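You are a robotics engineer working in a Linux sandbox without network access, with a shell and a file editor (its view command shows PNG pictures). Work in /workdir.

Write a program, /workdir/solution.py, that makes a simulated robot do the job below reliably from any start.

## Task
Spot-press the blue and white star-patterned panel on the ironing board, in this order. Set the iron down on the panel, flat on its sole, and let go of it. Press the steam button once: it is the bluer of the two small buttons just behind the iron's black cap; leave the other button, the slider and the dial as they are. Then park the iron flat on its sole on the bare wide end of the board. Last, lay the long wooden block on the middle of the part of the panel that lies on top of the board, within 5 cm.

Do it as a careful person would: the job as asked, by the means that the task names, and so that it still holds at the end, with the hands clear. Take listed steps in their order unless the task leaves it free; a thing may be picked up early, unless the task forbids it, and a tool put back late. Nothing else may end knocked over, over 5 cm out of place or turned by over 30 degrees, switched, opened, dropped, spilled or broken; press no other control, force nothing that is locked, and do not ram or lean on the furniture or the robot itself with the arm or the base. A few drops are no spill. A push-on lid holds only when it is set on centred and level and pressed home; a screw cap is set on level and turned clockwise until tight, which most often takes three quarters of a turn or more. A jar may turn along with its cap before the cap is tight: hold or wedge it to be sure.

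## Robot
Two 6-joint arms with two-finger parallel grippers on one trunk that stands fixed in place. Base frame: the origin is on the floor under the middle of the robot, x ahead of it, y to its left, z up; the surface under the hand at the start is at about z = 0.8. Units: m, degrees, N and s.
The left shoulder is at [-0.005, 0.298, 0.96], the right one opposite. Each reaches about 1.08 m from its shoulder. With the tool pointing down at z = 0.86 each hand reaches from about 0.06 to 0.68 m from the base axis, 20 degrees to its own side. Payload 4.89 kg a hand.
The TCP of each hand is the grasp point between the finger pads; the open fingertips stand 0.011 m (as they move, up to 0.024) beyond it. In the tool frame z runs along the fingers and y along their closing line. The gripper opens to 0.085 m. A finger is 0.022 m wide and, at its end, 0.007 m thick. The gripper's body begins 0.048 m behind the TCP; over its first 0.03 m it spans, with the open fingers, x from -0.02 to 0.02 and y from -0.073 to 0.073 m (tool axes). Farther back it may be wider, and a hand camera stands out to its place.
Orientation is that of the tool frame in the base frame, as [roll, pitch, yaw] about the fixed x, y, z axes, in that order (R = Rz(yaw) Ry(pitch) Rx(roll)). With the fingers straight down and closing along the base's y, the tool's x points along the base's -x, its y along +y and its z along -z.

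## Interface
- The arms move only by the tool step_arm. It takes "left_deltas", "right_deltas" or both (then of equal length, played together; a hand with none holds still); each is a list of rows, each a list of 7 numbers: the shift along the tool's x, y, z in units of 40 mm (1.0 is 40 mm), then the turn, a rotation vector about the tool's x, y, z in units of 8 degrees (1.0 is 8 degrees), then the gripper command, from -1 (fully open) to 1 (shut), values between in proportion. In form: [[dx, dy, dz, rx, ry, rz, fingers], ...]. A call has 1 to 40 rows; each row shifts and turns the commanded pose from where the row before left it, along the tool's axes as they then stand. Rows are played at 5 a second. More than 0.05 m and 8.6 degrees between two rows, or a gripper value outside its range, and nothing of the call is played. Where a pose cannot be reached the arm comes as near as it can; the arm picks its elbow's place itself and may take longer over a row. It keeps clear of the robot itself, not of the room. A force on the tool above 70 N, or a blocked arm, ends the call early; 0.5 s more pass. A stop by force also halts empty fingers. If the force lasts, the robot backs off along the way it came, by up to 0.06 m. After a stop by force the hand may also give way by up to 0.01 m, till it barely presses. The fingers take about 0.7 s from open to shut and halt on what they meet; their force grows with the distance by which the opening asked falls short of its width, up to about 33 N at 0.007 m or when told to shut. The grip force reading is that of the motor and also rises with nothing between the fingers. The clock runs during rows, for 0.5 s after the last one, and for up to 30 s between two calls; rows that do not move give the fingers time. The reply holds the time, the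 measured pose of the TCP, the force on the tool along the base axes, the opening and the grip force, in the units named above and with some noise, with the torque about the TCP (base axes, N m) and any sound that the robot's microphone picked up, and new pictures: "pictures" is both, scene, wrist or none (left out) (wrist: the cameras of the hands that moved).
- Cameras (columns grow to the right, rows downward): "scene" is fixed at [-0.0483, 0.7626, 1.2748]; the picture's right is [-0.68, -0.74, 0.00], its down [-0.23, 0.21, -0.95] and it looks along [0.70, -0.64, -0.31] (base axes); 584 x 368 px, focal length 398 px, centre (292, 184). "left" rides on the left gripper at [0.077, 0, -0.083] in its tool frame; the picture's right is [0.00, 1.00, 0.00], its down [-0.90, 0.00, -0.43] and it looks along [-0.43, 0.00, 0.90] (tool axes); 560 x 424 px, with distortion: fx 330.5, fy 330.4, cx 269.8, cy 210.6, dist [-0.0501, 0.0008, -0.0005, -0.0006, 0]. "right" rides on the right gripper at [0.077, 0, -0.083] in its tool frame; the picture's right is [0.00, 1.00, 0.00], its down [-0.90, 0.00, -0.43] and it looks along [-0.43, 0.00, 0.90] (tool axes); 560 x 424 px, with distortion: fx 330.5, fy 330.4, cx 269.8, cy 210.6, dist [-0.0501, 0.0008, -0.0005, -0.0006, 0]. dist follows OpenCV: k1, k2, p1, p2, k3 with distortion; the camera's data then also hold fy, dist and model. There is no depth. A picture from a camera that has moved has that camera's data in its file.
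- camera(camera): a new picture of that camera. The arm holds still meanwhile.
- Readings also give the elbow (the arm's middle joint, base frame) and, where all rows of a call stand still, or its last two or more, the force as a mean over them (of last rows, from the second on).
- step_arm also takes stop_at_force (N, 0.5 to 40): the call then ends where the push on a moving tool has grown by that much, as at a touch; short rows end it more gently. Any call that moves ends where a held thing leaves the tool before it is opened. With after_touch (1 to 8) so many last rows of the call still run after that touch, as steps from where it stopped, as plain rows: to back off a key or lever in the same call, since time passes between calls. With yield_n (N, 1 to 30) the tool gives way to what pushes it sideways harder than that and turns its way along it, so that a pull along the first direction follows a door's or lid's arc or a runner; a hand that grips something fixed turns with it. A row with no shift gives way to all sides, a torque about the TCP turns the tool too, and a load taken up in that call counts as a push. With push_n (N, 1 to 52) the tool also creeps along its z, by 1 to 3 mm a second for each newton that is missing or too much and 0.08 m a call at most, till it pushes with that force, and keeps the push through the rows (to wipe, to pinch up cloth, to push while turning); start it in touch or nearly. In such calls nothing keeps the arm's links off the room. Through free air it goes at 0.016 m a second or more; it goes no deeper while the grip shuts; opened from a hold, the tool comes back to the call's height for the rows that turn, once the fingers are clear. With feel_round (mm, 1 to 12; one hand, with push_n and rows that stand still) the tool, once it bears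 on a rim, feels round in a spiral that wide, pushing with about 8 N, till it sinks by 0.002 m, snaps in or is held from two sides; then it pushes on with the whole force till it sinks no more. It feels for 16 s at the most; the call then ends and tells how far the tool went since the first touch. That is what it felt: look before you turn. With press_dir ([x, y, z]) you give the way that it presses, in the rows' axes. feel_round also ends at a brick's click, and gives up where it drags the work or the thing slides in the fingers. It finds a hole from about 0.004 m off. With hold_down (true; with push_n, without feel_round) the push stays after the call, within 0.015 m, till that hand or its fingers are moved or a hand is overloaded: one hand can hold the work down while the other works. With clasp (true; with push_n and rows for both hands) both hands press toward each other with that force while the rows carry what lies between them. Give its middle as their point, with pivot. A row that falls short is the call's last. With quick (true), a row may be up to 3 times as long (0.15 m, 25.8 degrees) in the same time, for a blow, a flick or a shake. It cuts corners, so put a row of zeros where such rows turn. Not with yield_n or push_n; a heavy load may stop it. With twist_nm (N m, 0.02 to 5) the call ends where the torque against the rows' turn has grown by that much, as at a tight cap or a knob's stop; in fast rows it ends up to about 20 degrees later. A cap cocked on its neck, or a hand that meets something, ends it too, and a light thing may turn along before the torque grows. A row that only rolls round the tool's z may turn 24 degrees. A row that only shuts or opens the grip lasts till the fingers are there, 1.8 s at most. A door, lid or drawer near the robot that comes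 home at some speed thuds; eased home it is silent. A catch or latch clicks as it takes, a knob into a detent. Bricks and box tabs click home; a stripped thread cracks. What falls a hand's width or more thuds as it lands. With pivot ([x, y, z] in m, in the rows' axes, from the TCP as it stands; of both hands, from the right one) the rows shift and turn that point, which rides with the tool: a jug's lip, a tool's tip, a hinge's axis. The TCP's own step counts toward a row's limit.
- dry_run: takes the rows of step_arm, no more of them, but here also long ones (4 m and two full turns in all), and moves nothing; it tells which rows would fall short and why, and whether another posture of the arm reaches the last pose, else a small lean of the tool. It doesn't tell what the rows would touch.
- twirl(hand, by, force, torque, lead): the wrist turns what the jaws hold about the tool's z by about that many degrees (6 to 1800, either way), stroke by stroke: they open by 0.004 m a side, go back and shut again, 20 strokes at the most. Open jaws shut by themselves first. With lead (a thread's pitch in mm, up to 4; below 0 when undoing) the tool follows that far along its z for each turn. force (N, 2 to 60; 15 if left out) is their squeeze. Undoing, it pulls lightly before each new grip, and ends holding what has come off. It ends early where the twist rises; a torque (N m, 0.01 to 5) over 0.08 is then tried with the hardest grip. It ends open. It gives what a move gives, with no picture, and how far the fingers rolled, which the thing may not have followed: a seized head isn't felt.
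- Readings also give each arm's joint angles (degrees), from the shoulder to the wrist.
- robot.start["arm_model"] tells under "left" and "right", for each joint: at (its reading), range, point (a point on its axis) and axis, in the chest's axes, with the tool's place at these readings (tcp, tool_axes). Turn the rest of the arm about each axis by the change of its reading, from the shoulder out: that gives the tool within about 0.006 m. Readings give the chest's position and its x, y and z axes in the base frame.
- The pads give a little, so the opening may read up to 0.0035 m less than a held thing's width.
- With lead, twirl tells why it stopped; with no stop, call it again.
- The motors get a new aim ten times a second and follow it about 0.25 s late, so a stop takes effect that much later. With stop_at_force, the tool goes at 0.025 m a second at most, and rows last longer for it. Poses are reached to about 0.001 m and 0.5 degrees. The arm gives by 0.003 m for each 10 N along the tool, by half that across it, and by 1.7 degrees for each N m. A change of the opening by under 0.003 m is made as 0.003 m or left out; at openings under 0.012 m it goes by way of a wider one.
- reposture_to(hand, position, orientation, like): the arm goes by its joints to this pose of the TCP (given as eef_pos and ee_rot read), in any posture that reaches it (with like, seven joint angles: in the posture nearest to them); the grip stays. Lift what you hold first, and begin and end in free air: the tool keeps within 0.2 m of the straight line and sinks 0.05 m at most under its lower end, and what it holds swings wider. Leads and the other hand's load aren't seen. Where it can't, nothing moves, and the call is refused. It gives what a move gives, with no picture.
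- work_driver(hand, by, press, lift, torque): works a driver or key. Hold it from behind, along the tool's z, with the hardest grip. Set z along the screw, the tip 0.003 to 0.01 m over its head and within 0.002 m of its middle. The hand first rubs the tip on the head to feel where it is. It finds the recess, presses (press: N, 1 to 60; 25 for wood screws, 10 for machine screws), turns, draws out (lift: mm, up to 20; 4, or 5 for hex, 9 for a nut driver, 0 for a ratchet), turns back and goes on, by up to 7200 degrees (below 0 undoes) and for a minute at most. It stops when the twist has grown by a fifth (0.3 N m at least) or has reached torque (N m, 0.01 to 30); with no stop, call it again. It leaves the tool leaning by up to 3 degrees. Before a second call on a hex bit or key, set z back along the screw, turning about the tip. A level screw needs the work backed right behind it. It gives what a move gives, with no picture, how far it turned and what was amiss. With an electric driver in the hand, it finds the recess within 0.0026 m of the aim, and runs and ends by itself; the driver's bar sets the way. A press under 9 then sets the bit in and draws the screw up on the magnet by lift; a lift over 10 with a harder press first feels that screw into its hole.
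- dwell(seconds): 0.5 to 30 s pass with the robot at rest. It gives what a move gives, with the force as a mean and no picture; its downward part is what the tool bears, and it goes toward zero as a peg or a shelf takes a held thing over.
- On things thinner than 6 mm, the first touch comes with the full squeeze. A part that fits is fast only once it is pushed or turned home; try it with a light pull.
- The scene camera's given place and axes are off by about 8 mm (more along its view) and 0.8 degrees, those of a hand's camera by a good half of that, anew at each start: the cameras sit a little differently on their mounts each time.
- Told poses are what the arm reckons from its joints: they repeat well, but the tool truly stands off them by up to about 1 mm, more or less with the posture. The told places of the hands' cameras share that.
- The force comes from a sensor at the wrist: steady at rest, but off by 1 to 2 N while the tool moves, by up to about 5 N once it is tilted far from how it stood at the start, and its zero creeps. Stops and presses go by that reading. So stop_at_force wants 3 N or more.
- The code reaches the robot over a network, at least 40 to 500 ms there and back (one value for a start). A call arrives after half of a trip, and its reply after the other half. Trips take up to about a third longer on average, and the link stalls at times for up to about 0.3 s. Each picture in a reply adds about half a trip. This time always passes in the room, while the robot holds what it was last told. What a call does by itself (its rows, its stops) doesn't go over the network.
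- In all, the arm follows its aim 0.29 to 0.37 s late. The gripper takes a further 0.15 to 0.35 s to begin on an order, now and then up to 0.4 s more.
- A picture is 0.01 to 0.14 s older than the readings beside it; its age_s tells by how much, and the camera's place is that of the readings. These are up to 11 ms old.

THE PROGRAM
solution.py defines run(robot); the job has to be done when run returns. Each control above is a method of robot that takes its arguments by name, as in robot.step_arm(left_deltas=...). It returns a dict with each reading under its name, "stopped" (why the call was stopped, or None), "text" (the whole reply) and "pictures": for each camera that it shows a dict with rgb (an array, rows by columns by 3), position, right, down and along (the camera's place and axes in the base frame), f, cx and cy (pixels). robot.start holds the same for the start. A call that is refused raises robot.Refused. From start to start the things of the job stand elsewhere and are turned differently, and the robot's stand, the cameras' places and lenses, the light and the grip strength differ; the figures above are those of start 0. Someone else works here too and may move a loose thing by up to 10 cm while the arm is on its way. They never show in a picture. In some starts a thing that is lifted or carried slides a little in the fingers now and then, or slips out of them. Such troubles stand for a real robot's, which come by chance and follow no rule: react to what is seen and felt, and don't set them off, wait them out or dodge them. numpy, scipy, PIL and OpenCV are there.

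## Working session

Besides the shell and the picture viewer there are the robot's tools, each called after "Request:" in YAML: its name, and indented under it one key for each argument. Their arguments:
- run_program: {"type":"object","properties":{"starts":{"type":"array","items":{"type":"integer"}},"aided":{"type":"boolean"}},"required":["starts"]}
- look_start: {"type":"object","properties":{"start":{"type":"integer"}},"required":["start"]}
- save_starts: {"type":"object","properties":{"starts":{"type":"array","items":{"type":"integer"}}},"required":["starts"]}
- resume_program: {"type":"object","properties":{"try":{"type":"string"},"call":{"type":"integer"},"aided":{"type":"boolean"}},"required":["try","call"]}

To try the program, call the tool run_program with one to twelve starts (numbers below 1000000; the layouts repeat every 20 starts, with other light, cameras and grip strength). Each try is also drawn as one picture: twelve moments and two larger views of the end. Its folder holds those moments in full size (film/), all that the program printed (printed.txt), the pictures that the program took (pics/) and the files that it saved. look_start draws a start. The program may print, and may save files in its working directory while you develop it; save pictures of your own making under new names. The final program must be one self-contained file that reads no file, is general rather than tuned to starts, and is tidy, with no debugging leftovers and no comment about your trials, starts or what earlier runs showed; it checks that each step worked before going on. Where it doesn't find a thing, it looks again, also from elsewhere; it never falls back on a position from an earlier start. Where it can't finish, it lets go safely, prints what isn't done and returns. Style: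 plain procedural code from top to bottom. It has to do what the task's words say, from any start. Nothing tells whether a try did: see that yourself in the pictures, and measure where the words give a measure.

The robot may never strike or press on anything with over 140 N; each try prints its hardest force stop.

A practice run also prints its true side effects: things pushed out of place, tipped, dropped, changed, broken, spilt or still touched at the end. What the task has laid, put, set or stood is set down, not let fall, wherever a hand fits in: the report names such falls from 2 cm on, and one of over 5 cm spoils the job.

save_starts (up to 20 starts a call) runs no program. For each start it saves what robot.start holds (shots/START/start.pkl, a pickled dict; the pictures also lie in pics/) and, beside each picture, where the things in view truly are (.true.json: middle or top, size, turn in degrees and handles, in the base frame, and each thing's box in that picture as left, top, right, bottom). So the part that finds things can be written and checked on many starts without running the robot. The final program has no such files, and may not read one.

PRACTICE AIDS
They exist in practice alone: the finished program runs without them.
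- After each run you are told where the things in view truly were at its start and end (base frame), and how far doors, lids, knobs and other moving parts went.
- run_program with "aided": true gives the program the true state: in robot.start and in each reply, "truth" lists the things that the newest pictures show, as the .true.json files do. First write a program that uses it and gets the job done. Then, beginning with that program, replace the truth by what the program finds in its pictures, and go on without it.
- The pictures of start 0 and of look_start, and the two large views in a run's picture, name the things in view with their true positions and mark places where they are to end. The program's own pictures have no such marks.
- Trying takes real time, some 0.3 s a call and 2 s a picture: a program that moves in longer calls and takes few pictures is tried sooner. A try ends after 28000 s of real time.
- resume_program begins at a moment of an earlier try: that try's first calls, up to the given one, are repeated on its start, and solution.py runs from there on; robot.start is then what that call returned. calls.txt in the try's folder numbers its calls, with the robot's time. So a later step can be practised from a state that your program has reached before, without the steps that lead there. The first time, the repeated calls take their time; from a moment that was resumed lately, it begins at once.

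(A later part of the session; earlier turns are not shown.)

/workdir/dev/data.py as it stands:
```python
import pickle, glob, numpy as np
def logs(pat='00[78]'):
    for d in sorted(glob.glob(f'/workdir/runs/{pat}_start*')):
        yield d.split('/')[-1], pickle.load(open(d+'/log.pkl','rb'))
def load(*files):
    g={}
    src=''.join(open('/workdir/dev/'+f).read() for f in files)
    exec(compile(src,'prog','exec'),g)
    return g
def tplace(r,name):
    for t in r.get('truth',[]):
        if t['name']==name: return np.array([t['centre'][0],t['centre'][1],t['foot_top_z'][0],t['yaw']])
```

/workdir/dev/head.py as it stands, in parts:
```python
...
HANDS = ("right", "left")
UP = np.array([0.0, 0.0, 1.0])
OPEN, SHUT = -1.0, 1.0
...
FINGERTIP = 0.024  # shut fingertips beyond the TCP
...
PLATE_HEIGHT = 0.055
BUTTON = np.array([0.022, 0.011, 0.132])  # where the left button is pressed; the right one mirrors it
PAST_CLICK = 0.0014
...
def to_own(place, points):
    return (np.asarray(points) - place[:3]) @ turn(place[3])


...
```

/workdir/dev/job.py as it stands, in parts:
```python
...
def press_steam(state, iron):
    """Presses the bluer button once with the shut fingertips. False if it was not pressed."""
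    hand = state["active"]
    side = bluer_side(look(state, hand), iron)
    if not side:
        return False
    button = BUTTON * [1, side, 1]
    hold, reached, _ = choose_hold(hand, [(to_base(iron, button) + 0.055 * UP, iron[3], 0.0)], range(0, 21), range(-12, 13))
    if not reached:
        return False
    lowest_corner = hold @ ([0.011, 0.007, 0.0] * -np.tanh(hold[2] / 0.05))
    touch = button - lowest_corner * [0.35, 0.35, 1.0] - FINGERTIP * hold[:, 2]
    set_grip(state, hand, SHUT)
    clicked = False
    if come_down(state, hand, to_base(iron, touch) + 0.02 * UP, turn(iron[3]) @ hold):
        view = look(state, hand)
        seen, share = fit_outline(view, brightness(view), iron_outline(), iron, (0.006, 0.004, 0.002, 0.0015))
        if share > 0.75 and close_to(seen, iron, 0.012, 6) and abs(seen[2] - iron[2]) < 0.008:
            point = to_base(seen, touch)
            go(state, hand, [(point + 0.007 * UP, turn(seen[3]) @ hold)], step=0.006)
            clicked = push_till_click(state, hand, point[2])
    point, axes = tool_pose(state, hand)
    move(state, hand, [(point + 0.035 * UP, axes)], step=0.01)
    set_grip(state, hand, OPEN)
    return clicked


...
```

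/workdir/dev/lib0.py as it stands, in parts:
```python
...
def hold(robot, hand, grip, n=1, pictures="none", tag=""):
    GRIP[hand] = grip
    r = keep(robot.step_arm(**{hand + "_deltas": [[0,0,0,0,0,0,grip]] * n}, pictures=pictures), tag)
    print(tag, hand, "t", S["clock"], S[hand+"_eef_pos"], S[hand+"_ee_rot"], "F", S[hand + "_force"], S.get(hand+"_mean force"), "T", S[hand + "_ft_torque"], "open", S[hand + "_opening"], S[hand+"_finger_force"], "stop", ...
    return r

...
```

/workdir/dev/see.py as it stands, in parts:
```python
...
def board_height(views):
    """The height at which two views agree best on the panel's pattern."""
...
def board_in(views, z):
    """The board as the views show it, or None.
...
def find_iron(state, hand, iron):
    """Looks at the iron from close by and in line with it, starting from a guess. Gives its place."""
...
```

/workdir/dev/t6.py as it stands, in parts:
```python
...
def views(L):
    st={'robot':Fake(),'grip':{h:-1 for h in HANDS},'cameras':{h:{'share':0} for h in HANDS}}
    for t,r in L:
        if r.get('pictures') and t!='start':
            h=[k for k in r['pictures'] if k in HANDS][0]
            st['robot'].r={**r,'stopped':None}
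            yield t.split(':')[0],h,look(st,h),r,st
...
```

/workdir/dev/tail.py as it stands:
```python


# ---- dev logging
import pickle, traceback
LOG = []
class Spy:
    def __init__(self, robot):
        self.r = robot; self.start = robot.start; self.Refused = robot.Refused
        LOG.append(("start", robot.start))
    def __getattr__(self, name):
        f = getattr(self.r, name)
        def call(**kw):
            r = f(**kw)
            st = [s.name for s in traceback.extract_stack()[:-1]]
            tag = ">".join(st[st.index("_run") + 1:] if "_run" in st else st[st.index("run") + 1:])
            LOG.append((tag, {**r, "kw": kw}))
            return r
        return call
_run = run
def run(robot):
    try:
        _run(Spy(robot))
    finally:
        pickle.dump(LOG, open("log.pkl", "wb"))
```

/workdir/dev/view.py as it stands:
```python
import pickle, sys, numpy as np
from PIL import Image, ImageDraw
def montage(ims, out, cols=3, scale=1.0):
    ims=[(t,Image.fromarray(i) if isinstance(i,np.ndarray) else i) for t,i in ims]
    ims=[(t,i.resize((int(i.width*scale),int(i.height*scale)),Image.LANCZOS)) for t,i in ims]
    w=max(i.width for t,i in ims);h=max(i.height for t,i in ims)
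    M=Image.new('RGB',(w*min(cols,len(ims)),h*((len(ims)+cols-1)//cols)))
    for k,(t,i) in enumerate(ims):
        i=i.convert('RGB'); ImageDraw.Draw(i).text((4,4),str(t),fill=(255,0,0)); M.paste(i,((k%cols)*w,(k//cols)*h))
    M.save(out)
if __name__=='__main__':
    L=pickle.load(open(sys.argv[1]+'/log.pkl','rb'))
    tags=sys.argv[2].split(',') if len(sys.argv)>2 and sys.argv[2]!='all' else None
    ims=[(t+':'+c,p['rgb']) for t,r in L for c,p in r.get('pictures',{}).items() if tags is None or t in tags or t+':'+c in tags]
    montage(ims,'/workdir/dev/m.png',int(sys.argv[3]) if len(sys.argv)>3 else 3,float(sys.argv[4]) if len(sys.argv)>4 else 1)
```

Request:
run_program:
  starts: [44,45,46,47,48,49,50,51,52,53,54,55]

```text
start 44: the program ran to its end; ended at 194 s after 80 calls; force stops 1, the hardest at 70 N; side effects: none; picture: runs/015_start44/film.png
truly, at the start (base frame, m): steam iron middle [0.845, -0.408, 0.993], turned -90.0 degrees; ironing board top [0.785, -0.02, 0.9], turned -81.0 degrees; steam burst button middle [0.855, -0.43, 1.026], slid to -0.0 (shut 0.0, open 0.005); ironing board wide end top [0.7, 0.39, 0.9], turned -81.0 degrees; wooden clapper middle [0.394, -0.285, 0.822], turned -11.0 degrees; steam slider middle [0.845, -0.404, 1.03], slid to 0.012 (shut 0.0, open 0.012); spray button middle [0.835, -0.43, 1.026], slid to -0.0 (shut 0.0, open 0.005)
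truly, at the end (base frame, m): steam iron middle [0.715, 0.38, 0.993], turned -169.0 degrees; ironing board top [0.785, -0.02, 0.9], turned -81.0 degrees; steam burst button middle [0.695, 0.366, 1.026], slid to -0.0 (shut 0.0, open 0.005); wooden clapper middle [0.81, -0.03, 0.923], turned 27.0 degrees; iron filler cap middle [0.652, 0.368, 1.027], turned -169.0 degrees; spray button middle [0.691, 0.386, 1.026], slid to -0.0 (shut 0.0, open 0.005); steam slider middle [0.718, 0.381, 1.03], slid to 0.012 (shut 0.0, open 0.012)
truly, parts that move: steam burst button slides from 0 (shut) to 5 (open) mm: -0 at the start, -0 to 2.1 on the way, -0 at the end; steam slider slides from 0 (shut) to 12 (open) mm: 12 at the start, 12 to 12 on the way, 12 at the end; spray button slides from 0 (shut) to 5 (open) mm: -0 at the start, -0 to -0 on the way, -0 at the end; heat dial turns from 0 (shut) to 120 (open) degrees: 0 at the start, 0 to 0 on the way, 0 at the end; water mist bottle trigger turns from 0 (shut) to 20 (open) degrees: -0 at the start, -0 to -0 on the way, -0 at the end

start 45: the program ran to its end; ended at 185 s after 81 calls; force stops 0; side effects: none; picture: runs/015_start45/film.png
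truly, at the start (base frame, m): steam iron middle [0.833, -0.328, 0.994], turned -87.0 degrees; ironing board top [0.785, 0.03, 0.9], turned -81.0 degrees; steam burst button middle [0.844, -0.35, 1.026], slid to -0.0 (shut 0.0, open 0.005); ironing board wide end top [0.7, 0.44, 0.9], turned -81.0 degrees; wooden clapper middle [0.377, -0.2, 0.822], turned -148.0 degrees; steam slider middle [0.833, -0.325, 1.031], slid to 0.012 (shut 0.0, open 0.012); spray button middle [0.824, -0.351, 1.026], slid to -0.0 (shut 0.0, open 0.005); iron filler cap middle [0.836, -0.391, 1.027], turned -87.0 degrees; heat dial middle [0.83, -0.3, 0.965], turned to 0.0 degrees (shut 0.0, open 120.0)
truly, at the end (base frame, m): steam iron middle [0.734, 0.432, 0.993], turned -169.0 degrees; ironing board top [0.785, 0.03, 0.9], turned -81.0 degrees; steam burst button middle [0.714, 0.418, 1.026], slid to -0.0 (shut 0.0, open 0.005); wooden clapper middle [0.814, 0.023, 0.923], turned -149.0 degrees; iron filler cap middle [0.672, 0.42, 1.027], turned -169.0 degrees; spray button middle [0.71, 0.437, 1.026], slid to -0.0 (shut 0.0, open 0.005); steam slider middle [0.738, 0.432, 1.03], slid to 0.012 (shut 0.0, open 0.012)
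truly, parts that move: steam burst button slides from 0 (shut) to 5 (open) mm: -0 at the start, -0 to 3.5 on the way, -0 at the end; steam slider slides from 0 (shut) to 12 (open) mm: 12 at the start, 12 to 12 on the way, 12 at the end; spray button slides from 0 (shut) to 5 (open) mm: -0 at the start, -0 to -0 on the way, -0 at the end; heat dial turns from 0 (shut) to 120 (open) degrees: 0 at the start, 0 to 0 on the way, 0 at the end

start 46: the program ran to its end; ended at 202 s after 89 calls; force stops 0; side effects: none; picture: runs/015_start46/film.png
truly, at the start (base frame, m): steam iron middle [0.845, -0.408, 0.993], turned -90.0 degrees; ironing board top [0.785, -0.02, 0.9], turned -80.0 degrees; ironing board wide end top [0.7, 0.39, 0.9], turned -80.0 degrees; wooden clapper middle [0.387, 0.201, 0.822], turned -93.0 degrees
truly, at the end (base frame, m): steam iron middle [0.715, 0.387, 0.993], turned -169.0 degrees; ironing board top [0.785, -0.02, 0.9], turned -80.0 degrees; steam burst button middle [0.695, 0.373, 1.026], slid to -0.0 (shut 0.0, open 0.005); wooden clapper middle [0.811, -0.021, 0.923], turned -31.0 degrees; iron filler cap middle [0.653, 0.374, 1.027], turned -169.0 degrees; spray button middle [0.691, 0.392, 1.026], slid to -0.0 (shut 0.0, open 0.005); steam slider middle [0.719, 0.387, 1.03], slid to 0.012 (shut 0.0, open 0.012)
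truly, parts that move: steam burst button slides from 0 (shut) to 5 (open) mm: -0 at the start, -0 to 4.6 on the way, -0 at the end; steam slider slides from 0 (shut) to 12 (open) mm: 12 at the start, 12 to 12 on the way, 12 at the end; spray button slides from 0 (shut) to 5 (open) mm: -0 at the start, -0 to -0 on the way, -0 at the end; heat dial turns from 0 (shut) to 120 (open) degrees: 0 at the start, 0 to 0 on the way, 0 at the end

start 47: the program ran to its end; ended at 265 s after 105 calls; force stops 0; side effects: none; picture: runs/015_start47/film.png
truly, at the start (base frame, m): steam iron middle [0.943, -0.449, 0.993], turned -75.0 degrees; ironing board top [0.835, -0.07, 0.9], turned -80.0 degrees; steam burst button middle [0.959, -0.468, 1.026], slid to -0.0 (shut 0.0, open 0.005); ironing board wide end top [0.75, 0.34, 0.9], turned -80.0 degrees; wooden clapper middle [0.47, -0.318, 0.822], turned -103.0 degrees
truly, at the end (base frame, m): steam iron middle [0.765, 0.337, 0.993], turned -169.0 degrees; ironing board top [0.835, -0.07, 0.9], turned -80.0 degrees; steam burst button middle [0.745, 0.323, 1.026], slid to -0.0 (shut 0.0, open 0.005); wooden clapper middle [0.86, -0.074, 0.923], turned -157.0 degrees; iron filler cap middle [0.703, 0.324, 1.027], turned -169.0 degrees; spray button middle [0.741, 0.342, 1.026], slid to -0.0 (shut 0.0, open 0.005)
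truly, parts that move: steam burst button slides from 0 (shut) to 5 (open) mm: -0 at the start, -0 to 4.3 on the way, -0 at the end; steam slider slides from 0 (shut) to 12 (open) mm: 12 at the start, 12 to 12 on the way, 12 at the end; spray button slides from 0 (shut) to 5 (open) mm: -0 at the start, -0 to -0 on the way, -0 at the end; heat dial turns from 0 (shut) to 120 (open) degrees: 0 at the start, 0 to 0 on the way, 0 at the end

start 48: the program ran to its end; ended at 194 s after 85 calls; force stops 0; side effects: none; picture: runs/015_start48/film.png
truly, at the start (base frame, m): steam iron middle [0.95, -0.439, 0.993], turned -79.0 degrees; ironing board top [0.835, -0.07, 0.9], turned -81.0 degrees; steam burst button middle [0.964, -0.459, 1.026], slid to -0.0 (shut 0.0, open 0.005); ironing board wide end top [0.75, 0.34, 0.9], turned -81.0 degrees; wooden clapper middle [0.319, -0.236, 0.822], turned -176.0 degrees
truly, at the end (base frame, m): steam iron middle [0.758, 0.329, 0.993], turned -169.0 degrees; ironing board top [0.835, -0.07, 0.9], turned -81.0 degrees; steam burst button middle [0.738, 0.315, 1.026], slid to -0.0 (shut 0.0, open 0.005); wooden clapper middle [0.858, -0.079, 0.923], turned -157.0 degrees; iron filler cap middle [0.696, 0.316, 1.027], turned -169.0 degrees; spray button middle [0.734, 0.334, 1.026], slid to -0.0 (shut 0.0, open 0.005)
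truly, parts that move: steam burst button slides from 0 (shut) to 5 (open) mm: -0 at the start, -0 to 4.1 on the way, -0 at the end; steam slider slides from 0 (shut) to 12 (open) mm: 12 at the start, 12 to 12 on the way, 12 at the end; spray button slides from 0 (shut) to 5 (open) mm: -0 at the start, -0 to -0 on the way, -0 at the end; heat dial turns from 0 (shut) to 120 (open) degrees: 0 at the start, 0 to 0 on the way, 0 at the end

start 49: the program ran to its end; ended at 228 s after 102 calls; force stops 0; side effects: none; picture: runs/015_start49/film.png
truly, at the start (base frame, m): steam iron middle [0.964, -0.402, 0.993], turned -82.0 degrees; ironing board top [0.835, 0.03, 0.9], turned -81.0 degrees; steam burst button middle [0.977, -0.423, 1.026], slid to -0.0 (shut 0.0, open 0.005); ironing board wide end top [0.75, 0.44, 0.9], turned -81.0 degrees; wooden clapper middle [0.327, -0.1, 0.822], turned 14.0 degrees
truly, at the end (base frame, m): steam iron middle [0.757, 0.439, 0.993], turned -168.0 degrees; ironing board top [0.835, 0.03, 0.9], turned -81.0 degrees; steam burst button middle [0.737, 0.425, 1.026], slid to -0.0 (shut 0.0, open 0.005); wooden clapper middle [0.858, 0.028, 0.923], turned 29.0 degrees; iron filler cap middle [0.695, 0.426, 1.027], turned -168.0 degrees; spray button middle [0.733, 0.444, 1.026], slid to -0.0 (shut 0.0, open 0.005); steam slider middle [0.761, 0.44, 1.03], slid to 0.012 (shut 0.0, open 0.012)
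truly, parts that move: steam burst button slides from 0 (shut) to 5 (open) mm: -0 at the start, -0 to 3.7 on the way, -0 at the end; steam slider slides from 0 (shut) to 12 (open) mm: 12 at the start, 12 to 12 on the way, 12 at the end; spray button slides from 0 (shut) to 5 (open) mm: -0 at the start, -0 to -0 on the way, -0 at the end; heat dial turns from 0 (shut) to 120 (open) degrees: 0 at the start, 0 to 0 on the way, 0 at the end

start 50: the program ran to its end; ended at 245 s after 110 calls; force stops 0; side effects: none; picture: runs/015_start50/film.png
truly, at the start (base frame, m): steam iron middle [0.895, -0.358, 0.993], turned -90.0 degrees; ironing board top [0.835, 0.03, 0.9], turned -81.0 degrees; steam burst button middle [0.905, -0.38, 1.026], slid to -0.0 (shut 0.0, open 0.005); ironing board wide end top [0.75, 0.44, 0.9], turned -81.0 degrees; wooden clapper middle [0.273, -0.182, 0.822], turned 90.0 degrees
truly, at the end (base frame, m): steam iron middle [0.766, 0.436, 0.993], turned -169.0 degrees; ironing board top [0.835, 0.03, 0.9], turned -81.0 degrees; steam burst button middle [0.746, 0.422, 1.026], slid to -0.0 (shut 0.0, open 0.005); wooden clapper middle [0.862, 0.023, 0.923], turned 29.0 degrees; iron filler cap middle [0.704, 0.424, 1.027], turned -169.0 degrees; spray button middle [0.742, 0.441, 1.026], slid to -0.0 (shut 0.0, open 0.005); steam slider middle [0.77, 0.437, 1.03], slid to 0.012 (shut 0.0, open 0.012)
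truly, parts that move: steam burst button slides from 0 (shut) to 5 (open) mm: -0 at the start, -0 to 4.6 on the way, -0 at the end; steam slider slides from 0 (shut) to 12 (open) mm: 12 at the start, 12 to 12 on the way, 12 at the end; spray button slides from 0 (shut) to 5 (open) mm: -0 at the start, -0 to -0 on the way, -0 at the end; heat dial turns from 0 (shut) to 120 (open) degrees: 0 at the start, 0 to 0 on the way, 0 at the end

start 51: the program ran to its end; ended at 197 s after 84 calls; force stops 0; side effects: none; picture: runs/015_start51/film.png
truly, at the start (base frame, m): steam iron middle [0.845, -0.408, 0.993], turned -90.0 degrees; ironing board top [0.785, -0.02, 0.9], turned -80.0 degrees; steam burst button middle [0.855, -0.43, 1.026], slid to -0.0 (shut 0.0, open 0.005); ironing board wide end top [0.7, 0.39, 0.9], turned -80.0 degrees; wooden clapper middle [0.325, -0.181, 0.822], turned -60.0 degrees
truly, at the end (base frame, m): steam iron middle [0.717, 0.382, 0.993], turned -168.0 degrees; ironing board top [0.785, -0.02, 0.9], turned -80.0 degrees; steam burst button middle [0.697, 0.368, 1.026], slid to -0.0 (shut 0.0, open 0.005); wooden clapper middle [0.811, -0.028, 0.923], turned -152.0 degrees; iron filler cap middle [0.655, 0.369, 1.027], turned -168.0 degrees; spray button middle [0.693, 0.387, 1.026], slid to -0.0 (shut 0.0, open 0.005); steam slider middle [0.721, 0.383, 1.03], slid to 0.012 (shut 0.0, open 0.012)
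truly, parts that move: steam burst button slides from 0 (shut) to 5 (open) mm: -0 at the start, -0 to 4.3 on the way, -0 at the end; steam slider slides from 0 (shut) to 12 (open) mm: 12 at the start, 12 to 12 on the way, 12 at the end; spray button slides from 0 (shut) to 5 (open) mm: -0 at the start, -0 to -0 on the way, -0 at the end; heat dial turns from 0 (shut) to 120 (open) degrees: 0 at the start, 0 to 0 on the way, 0 at the end; water mist bottle trigger turns from 0 (shut) to 20 (open) degrees: -0 at the start, -0 to -0 on the way, -0 at the end

start 52: the program ran to its end; ended at 203 s after 84 calls; force stops 0; side effects: none; picture: runs/015_start52/film.png
truly, at the start (base frame, m): steam iron middle [0.929, -0.488, 0.993], turned -82.0 degrees; ironing board top [0.785, -0.02, 0.9], turned -81.0 degrees; steam burst button middle [0.942, -0.509, 1.026], slid to -0.0 (shut 0.0, open 0.005); ironing board wide end top [0.7, 0.39, 0.9], turned -81.0 degrees; wooden clapper middle [0.377, -0.156, 0.822], turned 98.0 degrees
truly, at the end (base frame, m): steam iron middle [0.712, 0.391, 0.993], turned -168.0 degrees; ironing board top [0.785, -0.02, 0.9], turned -81.0 degrees; steam burst button middle [0.692, 0.376, 1.026], slid to -0.0 (shut 0.0, open 0.005); wooden clapper middle [0.813, -0.017, 0.923], turned 29.0 degrees; iron filler cap middle [0.65, 0.378, 1.027], turned -168.0 degrees; spray button middle [0.688, 0.395, 1.026], slid to -0.0 (shut 0.0, open 0.005); steam slider middle [0.716, 0.391, 1.03], slid to 0.012 (shut 0.0, open 0.012)
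truly, parts that move: steam burst button slides from 0 (shut) to 5 (open) mm: -0 at the start, -0 to 4.1 on the way, -0 at the end; steam slider slides from 0 (shut) to 12 (open) mm: 12 at the start, 12 to 12 on the way, 12 at the end; spray button slides from 0 (shut) to 5 (open) mm: -0 at the start, -0 to -0 on the way, -0 at the end; heat dial turns from 0 (shut) to 120 (open) degrees: 0 at the start, 0 to 0 on the way, 0 at the end

start 53: the program ran to its end; ended at 258 s after 102 calls; force stops 0; side effects: none; picture: runs/015_start53/film.png
truly, at the start (base frame, m): steam iron middle [0.817, -0.48, 0.993], turned -96.0 degrees; ironing board top [0.785, -0.02, 0.9], turned -81.0 degrees; steam burst button middle [0.825, -0.503, 1.026], slid to -0.0 (shut 0.0, open 0.005); ironing board wide end top [0.7, 0.39, 0.9], turned -81.0 degrees; wooden clapper middle [0.247, 0.14, 0.822], turned -70.0 degrees; cutting mat middle [0.622, 0.156, 0.801], turned -80.0 degrees
truly, at the end (base frame, m): steam iron middle [0.714, 0.378, 0.993], turned -169.0 degrees; ironing board top [0.785, -0.02, 0.9], turned -81.0 degrees; steam burst button middle [0.694, 0.364, 1.026], slid to -0.0 (shut 0.0, open 0.005); wooden clapper middle [0.81, -0.031, 0.923], turned -31.0 degrees; iron filler cap middle [0.652, 0.366, 1.027], turned -169.0 degrees
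truly, parts that move: steam burst button slides from 0 (shut) to 5 (open) mm: -0 at the start, -0 to 4.1 on the way, -0 at the end; steam slider slides from 0 (shut) to 12 (open) mm: 12 at the start, 12 to 12 on the way, 12 at the end; spray button slides from 0 (shut) to 5 (open) mm: -0 at the start, -0 to -0 on the way, -0 at the end; heat dial turns from 0 (shut) to 120 (open) degrees: 0 at the start, 0 to 0 on the way, 0 at the end

start 54: the program ran to its end; ended at 201 s after 85 calls; force stops 0; side effects: none; picture: runs/015_start54/film.png
truly, at the start (base frame, m): steam iron middle [0.89, -0.463, 0.993], turned -86.0 degrees; ironing board top [0.785, -0.07, 0.9], turned -81.0 degrees; steam burst button middle [0.902, -0.485, 1.026], slid to -0.0 (shut 0.0, open 0.005); ironing board wide end top [0.7, 0.34, 0.9], turned -81.0 degrees; wooden clapper middle [0.341, -0.176, 0.822], turned 46.0 degrees; steam slider middle [0.89, -0.459, 1.03], slid to 0.012 (shut 0.0, open 0.012); spray button middle [0.882, -0.486, 1.026], slid to -0.0 (shut 0.0, open 0.005)
truly, at the end (base frame, m): steam iron middle [0.719, 0.338, 0.993], turned -169.0 degrees; ironing board top [0.785, -0.07, 0.9], turned -81.0 degrees; steam burst button middle [0.699, 0.324, 1.026], slid to -0.0 (shut 0.0, open 0.005); wooden clapper middle [0.812, -0.069, 0.923], turned 25.0 degrees; iron filler cap middle [0.657, 0.326, 1.027], turned -169.0 degrees; spray button middle [0.695, 0.343, 1.026], slid to -0.0 (shut 0.0, open 0.005); steam slider middle [0.723, 0.338, 1.03], slid to 0.012 (shut 0.0, open 0.012)
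truly, parts that move: steam burst button slides from 0 (shut) to 5 (open) mm: -0 at the start, -0 to 4.6 on the way, -0 at the end; steam slider slides from 0 (shut) to 12 (open) mm: 12 at the start, 12 to 12 on the way, 12 at the end; spray button slides from 0 (shut) to 5 (open) mm: -0 at the start, -0 to -0 on the way, -0 at the end; heat dial turns from 0 (shut) to 120 (open) degrees: 0 at the start, 0 to 0 on the way, 0 at the end; water mist bottle trigger turns from 0 (shut) to 20 (open) degrees: -0 at the start, -0 to -0 on the way, -0 at the end

start 55: the program ran to its end; ended at 193 s after 85 calls; force stops 0; side effects: none; picture: runs/015_start55/film.png
truly, at the start (base frame, m): steam iron middle [0.845, -0.424, 0.994], turned -103.0 degrees; ironing board top [0.785, -0.07, 0.9], turned -81.0 degrees; steam burst button middle [0.85, -0.449, 1.026], slid to -0.0 (shut 0.0, open 0.005); ironing board wide end top [0.7, 0.34, 0.9], turned -81.0 degrees; wooden clapper middle [0.353, 0.235, 0.822], turned 134.0 degrees; spray button middle [0.831, -0.444, 1.026], slid to -0.0 (shut 0.0, open 0.005); steam slider middle [0.846, -0.421, 1.031], slid to 0.012 (shut 0.0, open 0.012)
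truly, at the end (base frame, m): steam iron middle [0.712, 0.34, 0.993], turned -169.0 degrees; ironing board top [0.785, -0.07, 0.9], turned -81.0 degrees; wooden clapper middle [0.811, -0.076, 0.923], turned 146.0 degrees; iron filler cap middle [0.65, 0.327, 1.027], turned -169.0 degrees
truly, parts that move: steam burst button slides from 0 (shut) to 5 (open) mm: -0 at the start, -0 to 3.8 on the way, -0 at the end; spray button slides from 0 (shut) to 5 (open) mm: -0 at the start, -0 to -0 on the way, -0 at the end; steam slider slides from 0 (shut) to 12 (open) mm: 12 at the start, 12 to 12 on the way, 12 at the end; heat dial turns from 0 (shut) to 120 (open) degrees: 0 at the start, 0 to 0 on the way, 0 at the end; water mist bottle trigger turns from 0 (shut) to 20 (open) degrees: -0 at the start, -0 to -0 on the way, -0 at the end
```

```bash
cd /workdir/dev; cat > summ.py <<'E'
import pickle, sys, glob, numpy as np
for d in sorted(glob.glob(f'/workdir/runs/{sys.argv[1]}_start*')):
    L=pickle.load(open(d+'/log.pkl','rb')); ev=[]
    for i,(t,r) in enumerate(L[1:],1):
        h=[k[:-7] for k in r['kw'] if k.endswith('_deltas')]
        if not h: continue
        h=h[0]; p=np.round(r[h+'_eef_pos'],2).tolist()
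        if t.endswith('bring_iron>move>play'): ev.append(f"carry{h[0]}{p}")
        if t.endswith('lay_block>move>play') and len(r['kw'][h+'_deltas'])>14: ev.append(f"block{h[0]}")
        if 'overview' in t and 'find_iron' in t and 'look' in t: ev.append('IRONMISS')
        if 'find_block>look' in t: ev.append('fb')
        if 'find_iron>look' in t: ev.append('fi')
        if 'survey' in t and 'look' in t: ev.append('sv')
        if 'grasp_iron>let_go>move' in t: ev.append('NOGRIP')
        if r['stopped'] and 'set_down' not in t: ev.append(f"[{i} STOP {t.split('>')[-3]} {r['stopped'][:75]}]")
        if 'heard' in r['text']: ev.append(r['text'].split('heard:')[1].split('\n')[0].strip().upper())
    print(d.split('_')[-1],' '.join(ev))
E
python summ.py 015; python - <<'E'
import pickle
L=pickle.load(open('../runs/015_start44/log.pkl','rb'))
for i,(t,r) in enumerate(L):
    if 'press_steam' in t and i>30:
        h='right'
        print(i,t[-28:],len(r['kw'][h+'_deltas']),r[h+'_eef_pos'],r[h+'_ee_rot'],r[h+'_force'],r[h+'_ft_torque'],r['clock'],'click' in r['text'], r['stopped'])
E
```

```text
start44 sv sv fi fi carryr[0.86, -0.04, 1.04] fi CLICK [37 STOP press_steam stopped in row 2 (right hand): the force on the tool passed its limit at 70] fi carryl[0.76, 0.39, 1.05] fi sv sv fb blockr fb
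start45 sv sv fi fi carryr[0.89, -0.03, 1.04] fi CLICK fi carryl[0.77, 0.44, 1.05] fi sv sv fb blockr fb
start46 sv sv fi fi carryr[0.87, -0.03, 1.04] fi CLICK fi carryl[0.76, 0.39, 1.05] fi sv sv fb fb blockl fb
start47 sv sv fi fi carryr[0.93, -0.4, 1.05] [18 STOP bring_iron stopped in row 6 (right hand): the held thing left the tool; the commanded ] fi fi carryr[0.91, -0.04, 1.05] fi CLICK fi carryl[0.81, 0.34, 1.05] fi sv sv fb fb fb blockr fb
start48 sv sv fi fi carryr[0.9, -0.04, 1.05] fi CLICK fi carryl[0.8, 0.34, 1.05] fi sv sv fb blockr fb
start49 sv sv fi fi carryr[0.93, -0.09, 1.05] fi CLICK fi carryr[0.91, 0.03, 1.05] fi fi carryl[0.8, 0.45, 1.05] fi sv sv fb blockr fb
start50 sv sv sv sv fi fi carryr[0.92, -0.03, 1.04] fi CLICK fi carryl[0.9, 0.11, 1.05] [62 STOP bring_iron stopped in row 14 (left hand): the held thing left the tool; the commanded ] fi fi carryl[0.81, 0.44, 1.05] fi sv sv fb fb blockr fb
start51 sv sv fi fi carryr[0.87, -0.03, 1.05] fi CLICK fi carryl[0.76, 0.39, 1.05] fi sv sv fb blockr fb
start52 sv sv fi fi carryr[0.87, -0.06, 1.04] carryr[0.87, -0.03, 1.04] fi CLICK fi carryl[0.75, 0.4, 1.05] fi sv sv fb blockr fb
start53 sv sv fi fi carryr[0.87, -0.03, 1.04] fi CLICK fi carryl[0.83, 0.16, 1.05] [55 STOP bring_iron stopped in row 17 (left hand): the held thing left the tool; the commanded ] fi fi carryl[0.76, 0.39, 1.04] fi sv sv fb fb blockl fb
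start54 sv sv fi fi carryr[0.86, -0.04, 1.04] fi CLICK fi carryl[0.76, 0.35, 1.05] fi sv sv fb blockr fb
start55 sv sv fi fi carryr[0.86, -0.04, 1.04] fi CLICK fi carryl[0.75, 0.35, 1.05] fi sv sv fb fb blockl fb
31 run>press_steam>look>play 1 [0.8028, -0.0679, 1.0784] [-179.8, -0.1, -160.8] [-0.5, 0.1, 0.0] [-0.02, -0.08, 0.02] 73.9 False None
32 run>press_steam>go>move>play 3 [0.8023, -0.0673, 1.0649] [179.7, -0.2, -160.8] [-0.3, 0.5, 0.2] [-0.09, -0.06, 0.04] 75.4 False None
33 s_steam>push_till_click>play 22 [0.8021, -0.0678, 1.0553] [179.7, -0.1, -160.8] [-0.3, 0.2, 3.4] [-0.06, -0.07, 0.04] 80.5 False None
34 s_steam>push_till_click>play 2 [0.8022, -0.0679, 1.0546] [179.7, -0.1, -160.8] [0.5, 0.3, 3.9] [-0.04, -0.04, 0.03] 81.7 False None
35 s_steam>push_till_click>play 2 [0.8021, -0.0679, 1.0542] [179.7, -0.1, -160.8] [0.6, 0.4, 4.3] [-0.04, -0.06, 0.03] 82.9 False None
36 s_steam>push_till_click>play 2 [0.802, -0.068, 1.0535] [179.7, -0.1, -160.8] [0.4, 0.6, 5.0] [-0.07, -0.11, 0.03] 84.0 True None
37 s_steam>push_till_click>play 2 [0.8016, -0.0682, 1.0553] [179.8, -0.2, -160.9] [-2.1, -1.1, 3.6] [-0.03, -0.02, 0.01] 85.3 False stopped in row 2 (right hand): the force on the tool passed its limit at 70 N (the readings are from after the stop); the commanded pose is now the measured one
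38 run>press_steam>move>play 4 [0.8023, -0.0679, 1.0881] [179.7, -0.2, -160.8] [-0.9, 0.4, 0.0] [-0.05, -0.13, 0.0] 86.9 False None
39 un>press_steam>set_grip>play 1 [0.8021, -0.0681, 1.0882] [179.7, -0.3, -160.8] [0.0, 0.1, 0.1] [-0.03, -0.01, 0.02] 88.9 False None
40 un>press_steam>set_grip>play 2 [0.802, -0.0681, 1.0882] [179.7, -0.3, -160.8] [0.0, 0.2, 0.1] [-0.04, -0.01, 0.02] 90.1 False None
```

```bash
cd /workdir/dev; python - <<'E'
from data import *
g=load('head.py'); globals().update(g)
L=pickle.load(open('../runs/014_start1/log.pkl','rb'))
for t,r in L:
    if 'find_iron' in t and r.get('truth'): R=r
P=tplace(R,'steam iron'); print(P)
for x in R['truth']:
    if any(k in x['name'] for k in ('steam','spray','cap','dial')): print(x['name'],np.round(to_own(P,x['centre']),4),{k:v for k,v in x.items() if k not in('name','centre','box')})
E
cat ../runs/010*/solution.py | tail -45; python - <<'E'
import pickle,cv2,numpy as np
from view import montage
ims=[]
for s in (44,46):
    L=pickle.load(open(f'/workdir/runs/015_start{s}/log.pkl','rb'))
    r=[r for t,r in L if t.endswith('press_steam>look>play')]
    ims.append((s,r[0]['pictures']['right']['rgb'][40:240,170:370]))
    ims.append((s,r[1]['pictures']['right']['rgb'][150:350,170:370]))
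montage(ims,'m.png',4,1.7)
E
```

```text
[  0.821  -0.394   0.9   -94.   ]
steam iron [0.    0.    0.094] {'size': [0.291, 0.123, 0.187], 'yaw': -94.0, 'tilt': 0, 'foot_top_z': [0.9, 1.088], 'handles': [[0.824, -0.352, 1.011]]}
steam burst button [0.0223 0.0106 0.126 ] {'handles': [[0.83, -0.417, 1.032]], 'moves': 'slides', 'axis': [0.0, 0.0, -1.0], 'now': -0.0, 'shut_open': [0.0, 0.005]}
steam slider [-0.0031  0.0008  0.131 ] {'handles': [[0.822, -0.391, 1.033]], 'moves': 'slides', 'axis': [-0.07, -1.0, 0.0], 'now': 0.012, 'shut_open': [0.0, 0.012]}
spray button [ 0.0227 -0.0094  0.126 ] {'handles': [[0.81, -0.416, 1.032]], 'moves': 'slides', 'axis': [0.0, 0.0, -1.0], 'now': -0.0, 'shut_open': [0.0, 0.005]}
iron filler cap [0.0631 0.0004 0.127 ] {'size': [0.043, 0.042, 0.009], 'yaw': -94.0, 'tilt': 0, 'foot_top_z': [1.023, 1.032]}
heat dial [-0.0279 -0.002   0.065 ] {'handles': [[0.808, -0.339, 0.966]], 'moves': 'turns', 'axis': [0.0, 0.0, 1.0], 'pivot': [0.823, -0.369, 0.96], 'now': 0.0, 'shut_open': [0.0, 120.0]}
import numpy as np
from scipy.spatial.transform import Rotation as R
def run(robot):
    p0 = np.array(robot.start["right_eef_pos"]); A = R.from_euler("xyz", robot.start["right_ee_rot"], degrees=True).as_matrix()
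    r = robot.start
    def rows(d, n, g=1.0, **kw):
        return robot.step_arm(right_deltas=[[float(v) for v in (*(np.array(d) / n / 0.04), 0, 0, 0, g)]] * n, pictures="none", **kw)
    for dx, dy in ((0, 0), (0, 0), (0.002, 0), (-0.002, 0), (0, 0.002), (0, -0.002), (0, -0.004), (0.004, 0)):
        r = rows(A.T @ (p0 - r["right_eef_pos"]) + [dx, dy, 0], 2)
        r = rows(A.T @ (p0 - r["right_eef_pos"]) + [dx, dy, 0], 2)
        r = rows([0, 0, 0.0145], 30)
        print((dx, dy), np.round(A.T @ (r["right_eef_pos"] - p0) * 1000, 1), r["right_force"], r["text"].count("click"), (r["stopped"] or "")[11:17], r["right_opening"])
    rows([0, 0, -0.02], 4)
```

View /workdir/dev/m.png

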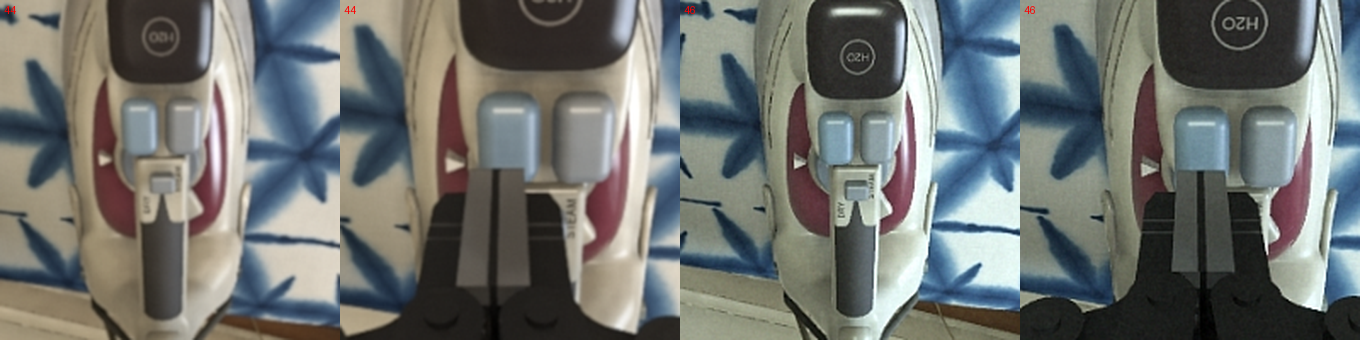

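```bash
cd /workdir/dev; sed -n 24,33p ../runs/015_start44/calls.txt | cut -c1-120; cat > exp.py <<'E'


def run(robot):
    global BUTTON
    state = {"robot": robot, "reading": robot.start, "active": "right", "board": None, "board_z": 0.9,
        "grip": {hand: OPEN for hand in HANDS}, "cameras": {hand: {"share": 0.0} for hand in HANDS}}
    iron = np.array([0.822, -0.05, 0.9, -161.0])
    for bx, by in [(0.022, 0.011), (0.019, 0.011), (0.025, 0.011), (0.022, 0.009), (0.022, 0.013), (0.025, 0.009), (0.019, 0.009), (0.028, 0.011)] * 2:
        BUTTON = np.array([bx, by, 0.132])
        iron = find_iron(state, "right", iron)
        n = len(LOG)
        ok = press_steam(state, iron)
        P = [r for t, r in LOG[n:] if "push_till" in t]
        k = [i for i, r in enumerate(P) if "click" in r["text"]]
        print((bx, by), np.round(iron, 4), ok, k, len(P), "dz", [round(1000 * (P[0]["right_eef_pos"][2] - r["right_eef_pos"][2]), 1) for r in P[-2:]], P[-1]["right_force"], (P[-1]["stopped"] or "")[30:80])
E
cat head.py motion.py see.py job.py exp.py tail.py | sed 's/^        pickle.dump.*/        pass/' > ../solution.py; python -m py_compile ../solution.py
```

```text
24 61.5 s step_arm
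25 62.4 s step_arm
26 64.6 s step_arm
27 66.9 s step_arm
28 68.1 s step_arm
29 69.9 s step_arm
30 72.8 s step_arm
31 73.9 s step_arm
32 75.4 s step_arm
33 80.5 s step_arm
```

Request:
resume_program:
  try: "015_start44"
  call: 25
  aided: true

```text
start 44: the program ran to its end; ended at 587 s after 311 calls; force stops 1, the hardest at 70 N; side effects: none; picture: runs/016_start44/film.png
truly, at the start (base frame, m): steam iron middle [0.845, -0.408, 0.993], turned -90.0 degrees; ironing board top [0.785, -0.02, 0.9], turned -81.0 degrees; steam burst button middle [0.855, -0.43, 1.026], slid to -0.0 (shut 0.0, open 0.005); ironing board wide end top [0.7, 0.39, 0.9], turned -81.0 degrees; wooden clapper middle [0.394, -0.285, 0.822], turned -11.0 degrees; steam slider middle [0.845, -0.404, 1.03], slid to 0.012 (shut 0.0, open 0.012); spray button middle [0.835, -0.43, 1.026], slid to -0.0 (shut 0.0, open 0.005)
truly, at the end (base frame, m): steam iron middle [0.821, -0.045, 0.995], turned -164.0 degrees; ironing board top [0.785, -0.02, 0.9], turned -81.0 degrees; steam burst button middle [0.802, -0.061, 1.027], slid to -0.0 (shut 0.0, open 0.005); ironing board wide end top [0.7, 0.39, 0.9], turned -81.0 degrees; wooden clapper middle [0.394, -0.285, 0.822], turned -11.0 degrees; spray button middle [0.797, -0.042, 1.027], slid to -0.0 (shut 0.0, open 0.005); steam slider middle [0.824, -0.044, 1.031], slid to 0.012 (shut 0.0, open 0.012); iron filler cap middle [0.76, -0.063, 1.029], turned -164.0 degrees; heat dial middle [0.847, -0.036, 0.966], turned to 0.0 degrees (shut 0.0, open 120.0); star pattern fabric panel middle [0.834, -0.018, 0.896], its own corners [[0.571, 0.176, 0.903], [0.668, -0.307, 0.901], [1.027, -0.224, 0.814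], [0.966, 0.265, 0.848]], 87% lying open; cutting mat middle [0.622, 0.156, 0.801], turned -80.0 degrees
truly, parts that move: steam burst button slides from 0 (shut) to 5 (open) mm: -0 at the start, -0 to 4.5 on the way, -0 at the end; steam slider slides from 0 (shut) to 12 (open) mm: 12 at the start, 12 to 12 on the way, 12 at the end; spray button slides from 0 (shut) to 5 (open) mm: -0 at the start, -0 to -0 on the way, -0 at the end; heat dial turns from 0 (shut) to 120 (open) degrees: 0 at the start, 0 to 0 on the way, 0 at the end
(0.022, 0.011) [ 8.18700e-01 -5.02000e-02  9.02400e-01  1.98943e+02] True [4] 8 dz [2.7, 3.5] [-1.6, -1.0, 6.7] 
(0.019, 0.011) [ 8.186000e-01 -4.930000e-02  9.024000e-01  1.983467e+02] True [3] 7 dz [2.7, 3.5] [-3.8, -0.3, 7.0] 
(0.025, 0.011) [ 8.187000e-01 -4.880000e-02  9.024000e-01  1.981384e+02] True [3] 7 dz [2.9, 3.4] [-0.2, 0.5, 6.3] 
(0.022, 0.009) [ 8.183000e-01 -4.850000e-02  9.024000e-01  1.977881e+02] True [4] 9 dz [3.1, 3.9] [-2.4, -1.0, 6.9] 
(0.022, 0.013) [ 8.190000e-01 -4.800000e-02  9.024000e-01  1.974456e+02] True [4] 8 dz [2.4, 3.3] [-1.6, 0.1, 6.4] 
(0.025, 0.009) [ 8.194000e-01 -4.730000e-02  9.023000e-01  1.968142e+02] True [2] 6 dz [2.1, 2.6] [-2.4, -0.2, 6.1] 
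(0.019, 0.009) [ 8.196000e-01 -4.660000e-02  9.024000e-01  1.963924e+02] True [2] 4 dz [1.0, -0.6] [-2.7, 0.0, 4.0]  the force on the tool passed its limit at 70 N (t
(0.028, 0.011) [ 8.197000e-01 -4.610000e-02  9.026000e-01  1.958526e+02] True [2] 5 dz [1.5, 2.5] [-0.7, 0.5, 5.3] 
(0.022, 0.011) [ 8.207000e-01 -4.520000e-02  9.028000e-01  1.956489e+02] True [4] 8 dz [3.6, 4.2] [-1.3, 0.6, 6.3] 
(0.019, 0.011) [ 8.205000e-01 -4.520000e-02  9.025000e-01  1.955727e+02] True [4] 8 dz [3.4, 3.9] [-0.5, 0.4, 6.5] 
(0.025, 0.011) [ 8.208000e-01 -4.510000e-02  9.025000e-01  1.956216e+02] True [4] 9 dz [3.4, 4.4] [-2.1, 0.2, 7.3] 
(0.022, 0.009) [ 8.208000e-01 -4.520000e-02  9.029000e-01  1.955922e+02] True [3] 7 dz [2.6, 3.4] [-0.3, 0.5, 6.8] 
(0.022, 0.013) [ 8.208000e-01 -4.510000e-02  9.027000e-01  1.956514e+02] True [4] 9 dz [3.7, 4.6] [0.4, 0.0, 7.1] 
(0.025, 0.009) [ 8.206000e-01 -4.520000e-02  9.027000e-01  1.956109e+02] True [4] 9 dz [3.8, 4.3] [-0.7, 0.1, 6.7] 
(0.019, 0.009) [ 8.207000e-01 -4.500000e-02  9.026000e-01  1.955838e+02] True [3] 7 dz [2.5, 3.8] [0.1, 0.5, 7.0] 
(0.028, 0.011) [ 8.207000e-01 -4.520000e-02  9.027000e-01  1.956521e+02] True [3] 8 dz [3.4, 3.7] [0.3, 0.3, 6.2]
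```

```bash
cd /workdir/dev; python - <<'E'
s=open('job.py').read()
s=s.replace('''    lowest_corner = hold @ ([0.011, 0.007, 0.0] * -np.tanh(hold[2] / 0.05))
    touch = button - lowest_corner * [0.35, 0.35, 1.0] - FINGERTIP * hold[:, 2]
''','''    corner_dip = np.abs(hold[2]) @ [0.011, 0.007, 0.0]
    touch = button + corner_dip * UP - FINGERTIP * hold[:, 2]
''')
open('job.py','w').write(s)
s=open('head.py').read()
s=s.replace("BUTTON = np.array([0.022, 0.011, 0.132])","BUTTON = np.array([0.025, 0.011, 0.132])")
open('head.py','w').write(s)
E
cat > t10.py <<'E'
from t6 import *
import pickle
ims=[]
L=pickle.load(open('../runs/015_start50/log.pkl','rb'))
V=[]
for t,h,v,r,st in views(L):
    if 'take_stock>survey' in t:
        print(h,st['cameras'][h]); V.append(v); ims.append((h,v['rgb'].astype(np.uint8)))
        if len(V)%2==0: print(board_height(V[-2:]),board_in(V[-2:],board_height(V[-2:])))
L=pickle.load(open('../runs/015_start47/log.pkl','rb'))
for t,h,v,r,st in views(L):
    if 'find_block' in t: ims.append((h,v['rgb'].astype(np.uint8))); print(r[h+'_eef_pos'])
montage(ims[:8],'m.png',4,0.6)
E
python t10.py
```

```text
left {'share': np.float64(1.0), 'seat': array([-0.00889275,  0.0004141 ,  0.01144591,  0.07105977]), 'white': array([1.0996168 , 1.        , 0.96897715], dtype=float32)}
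right {'share': np.float64(1.0), 'seat': array([ 0.00077375, -0.00212214, -0.00159256, -0.34882286]), 'white': array([1.0152134, 1.       , 0.9337419], dtype=float32)}
0.898 None
right {'share': np.float64(1.0), 'seat': array([ 0.00077375, -0.00212214, -0.00159256, -0.34882286]), 'white': array([1.0152134, 1.       , 0.9337419], dtype=float32)}
left {'share': np.float64(1.0), 'seat': array([-0.00889275,  0.0004141 ,  0.01144591,  0.07105977]), 'white': array([1.0996168 , 1.        , 0.96897715], dtype=float32)}
0.898 {'place': array([ 8.62461627e-01,  2.36922801e-02,  8.98000000e-01, -7.86900406e+01]), 'length': 0.4949970841407776, 'far': 0.19650839269161224, 'park': [np.float64(-0.5949999999999999), -0.2474985420703888]}
[0.2938, -0.1687, 1.2986]
[0.4033, -0.3174, 1.2981]
[0.4402, -0.3161, 1.1534]
[0.7621, -0.1025, 1.243]
```

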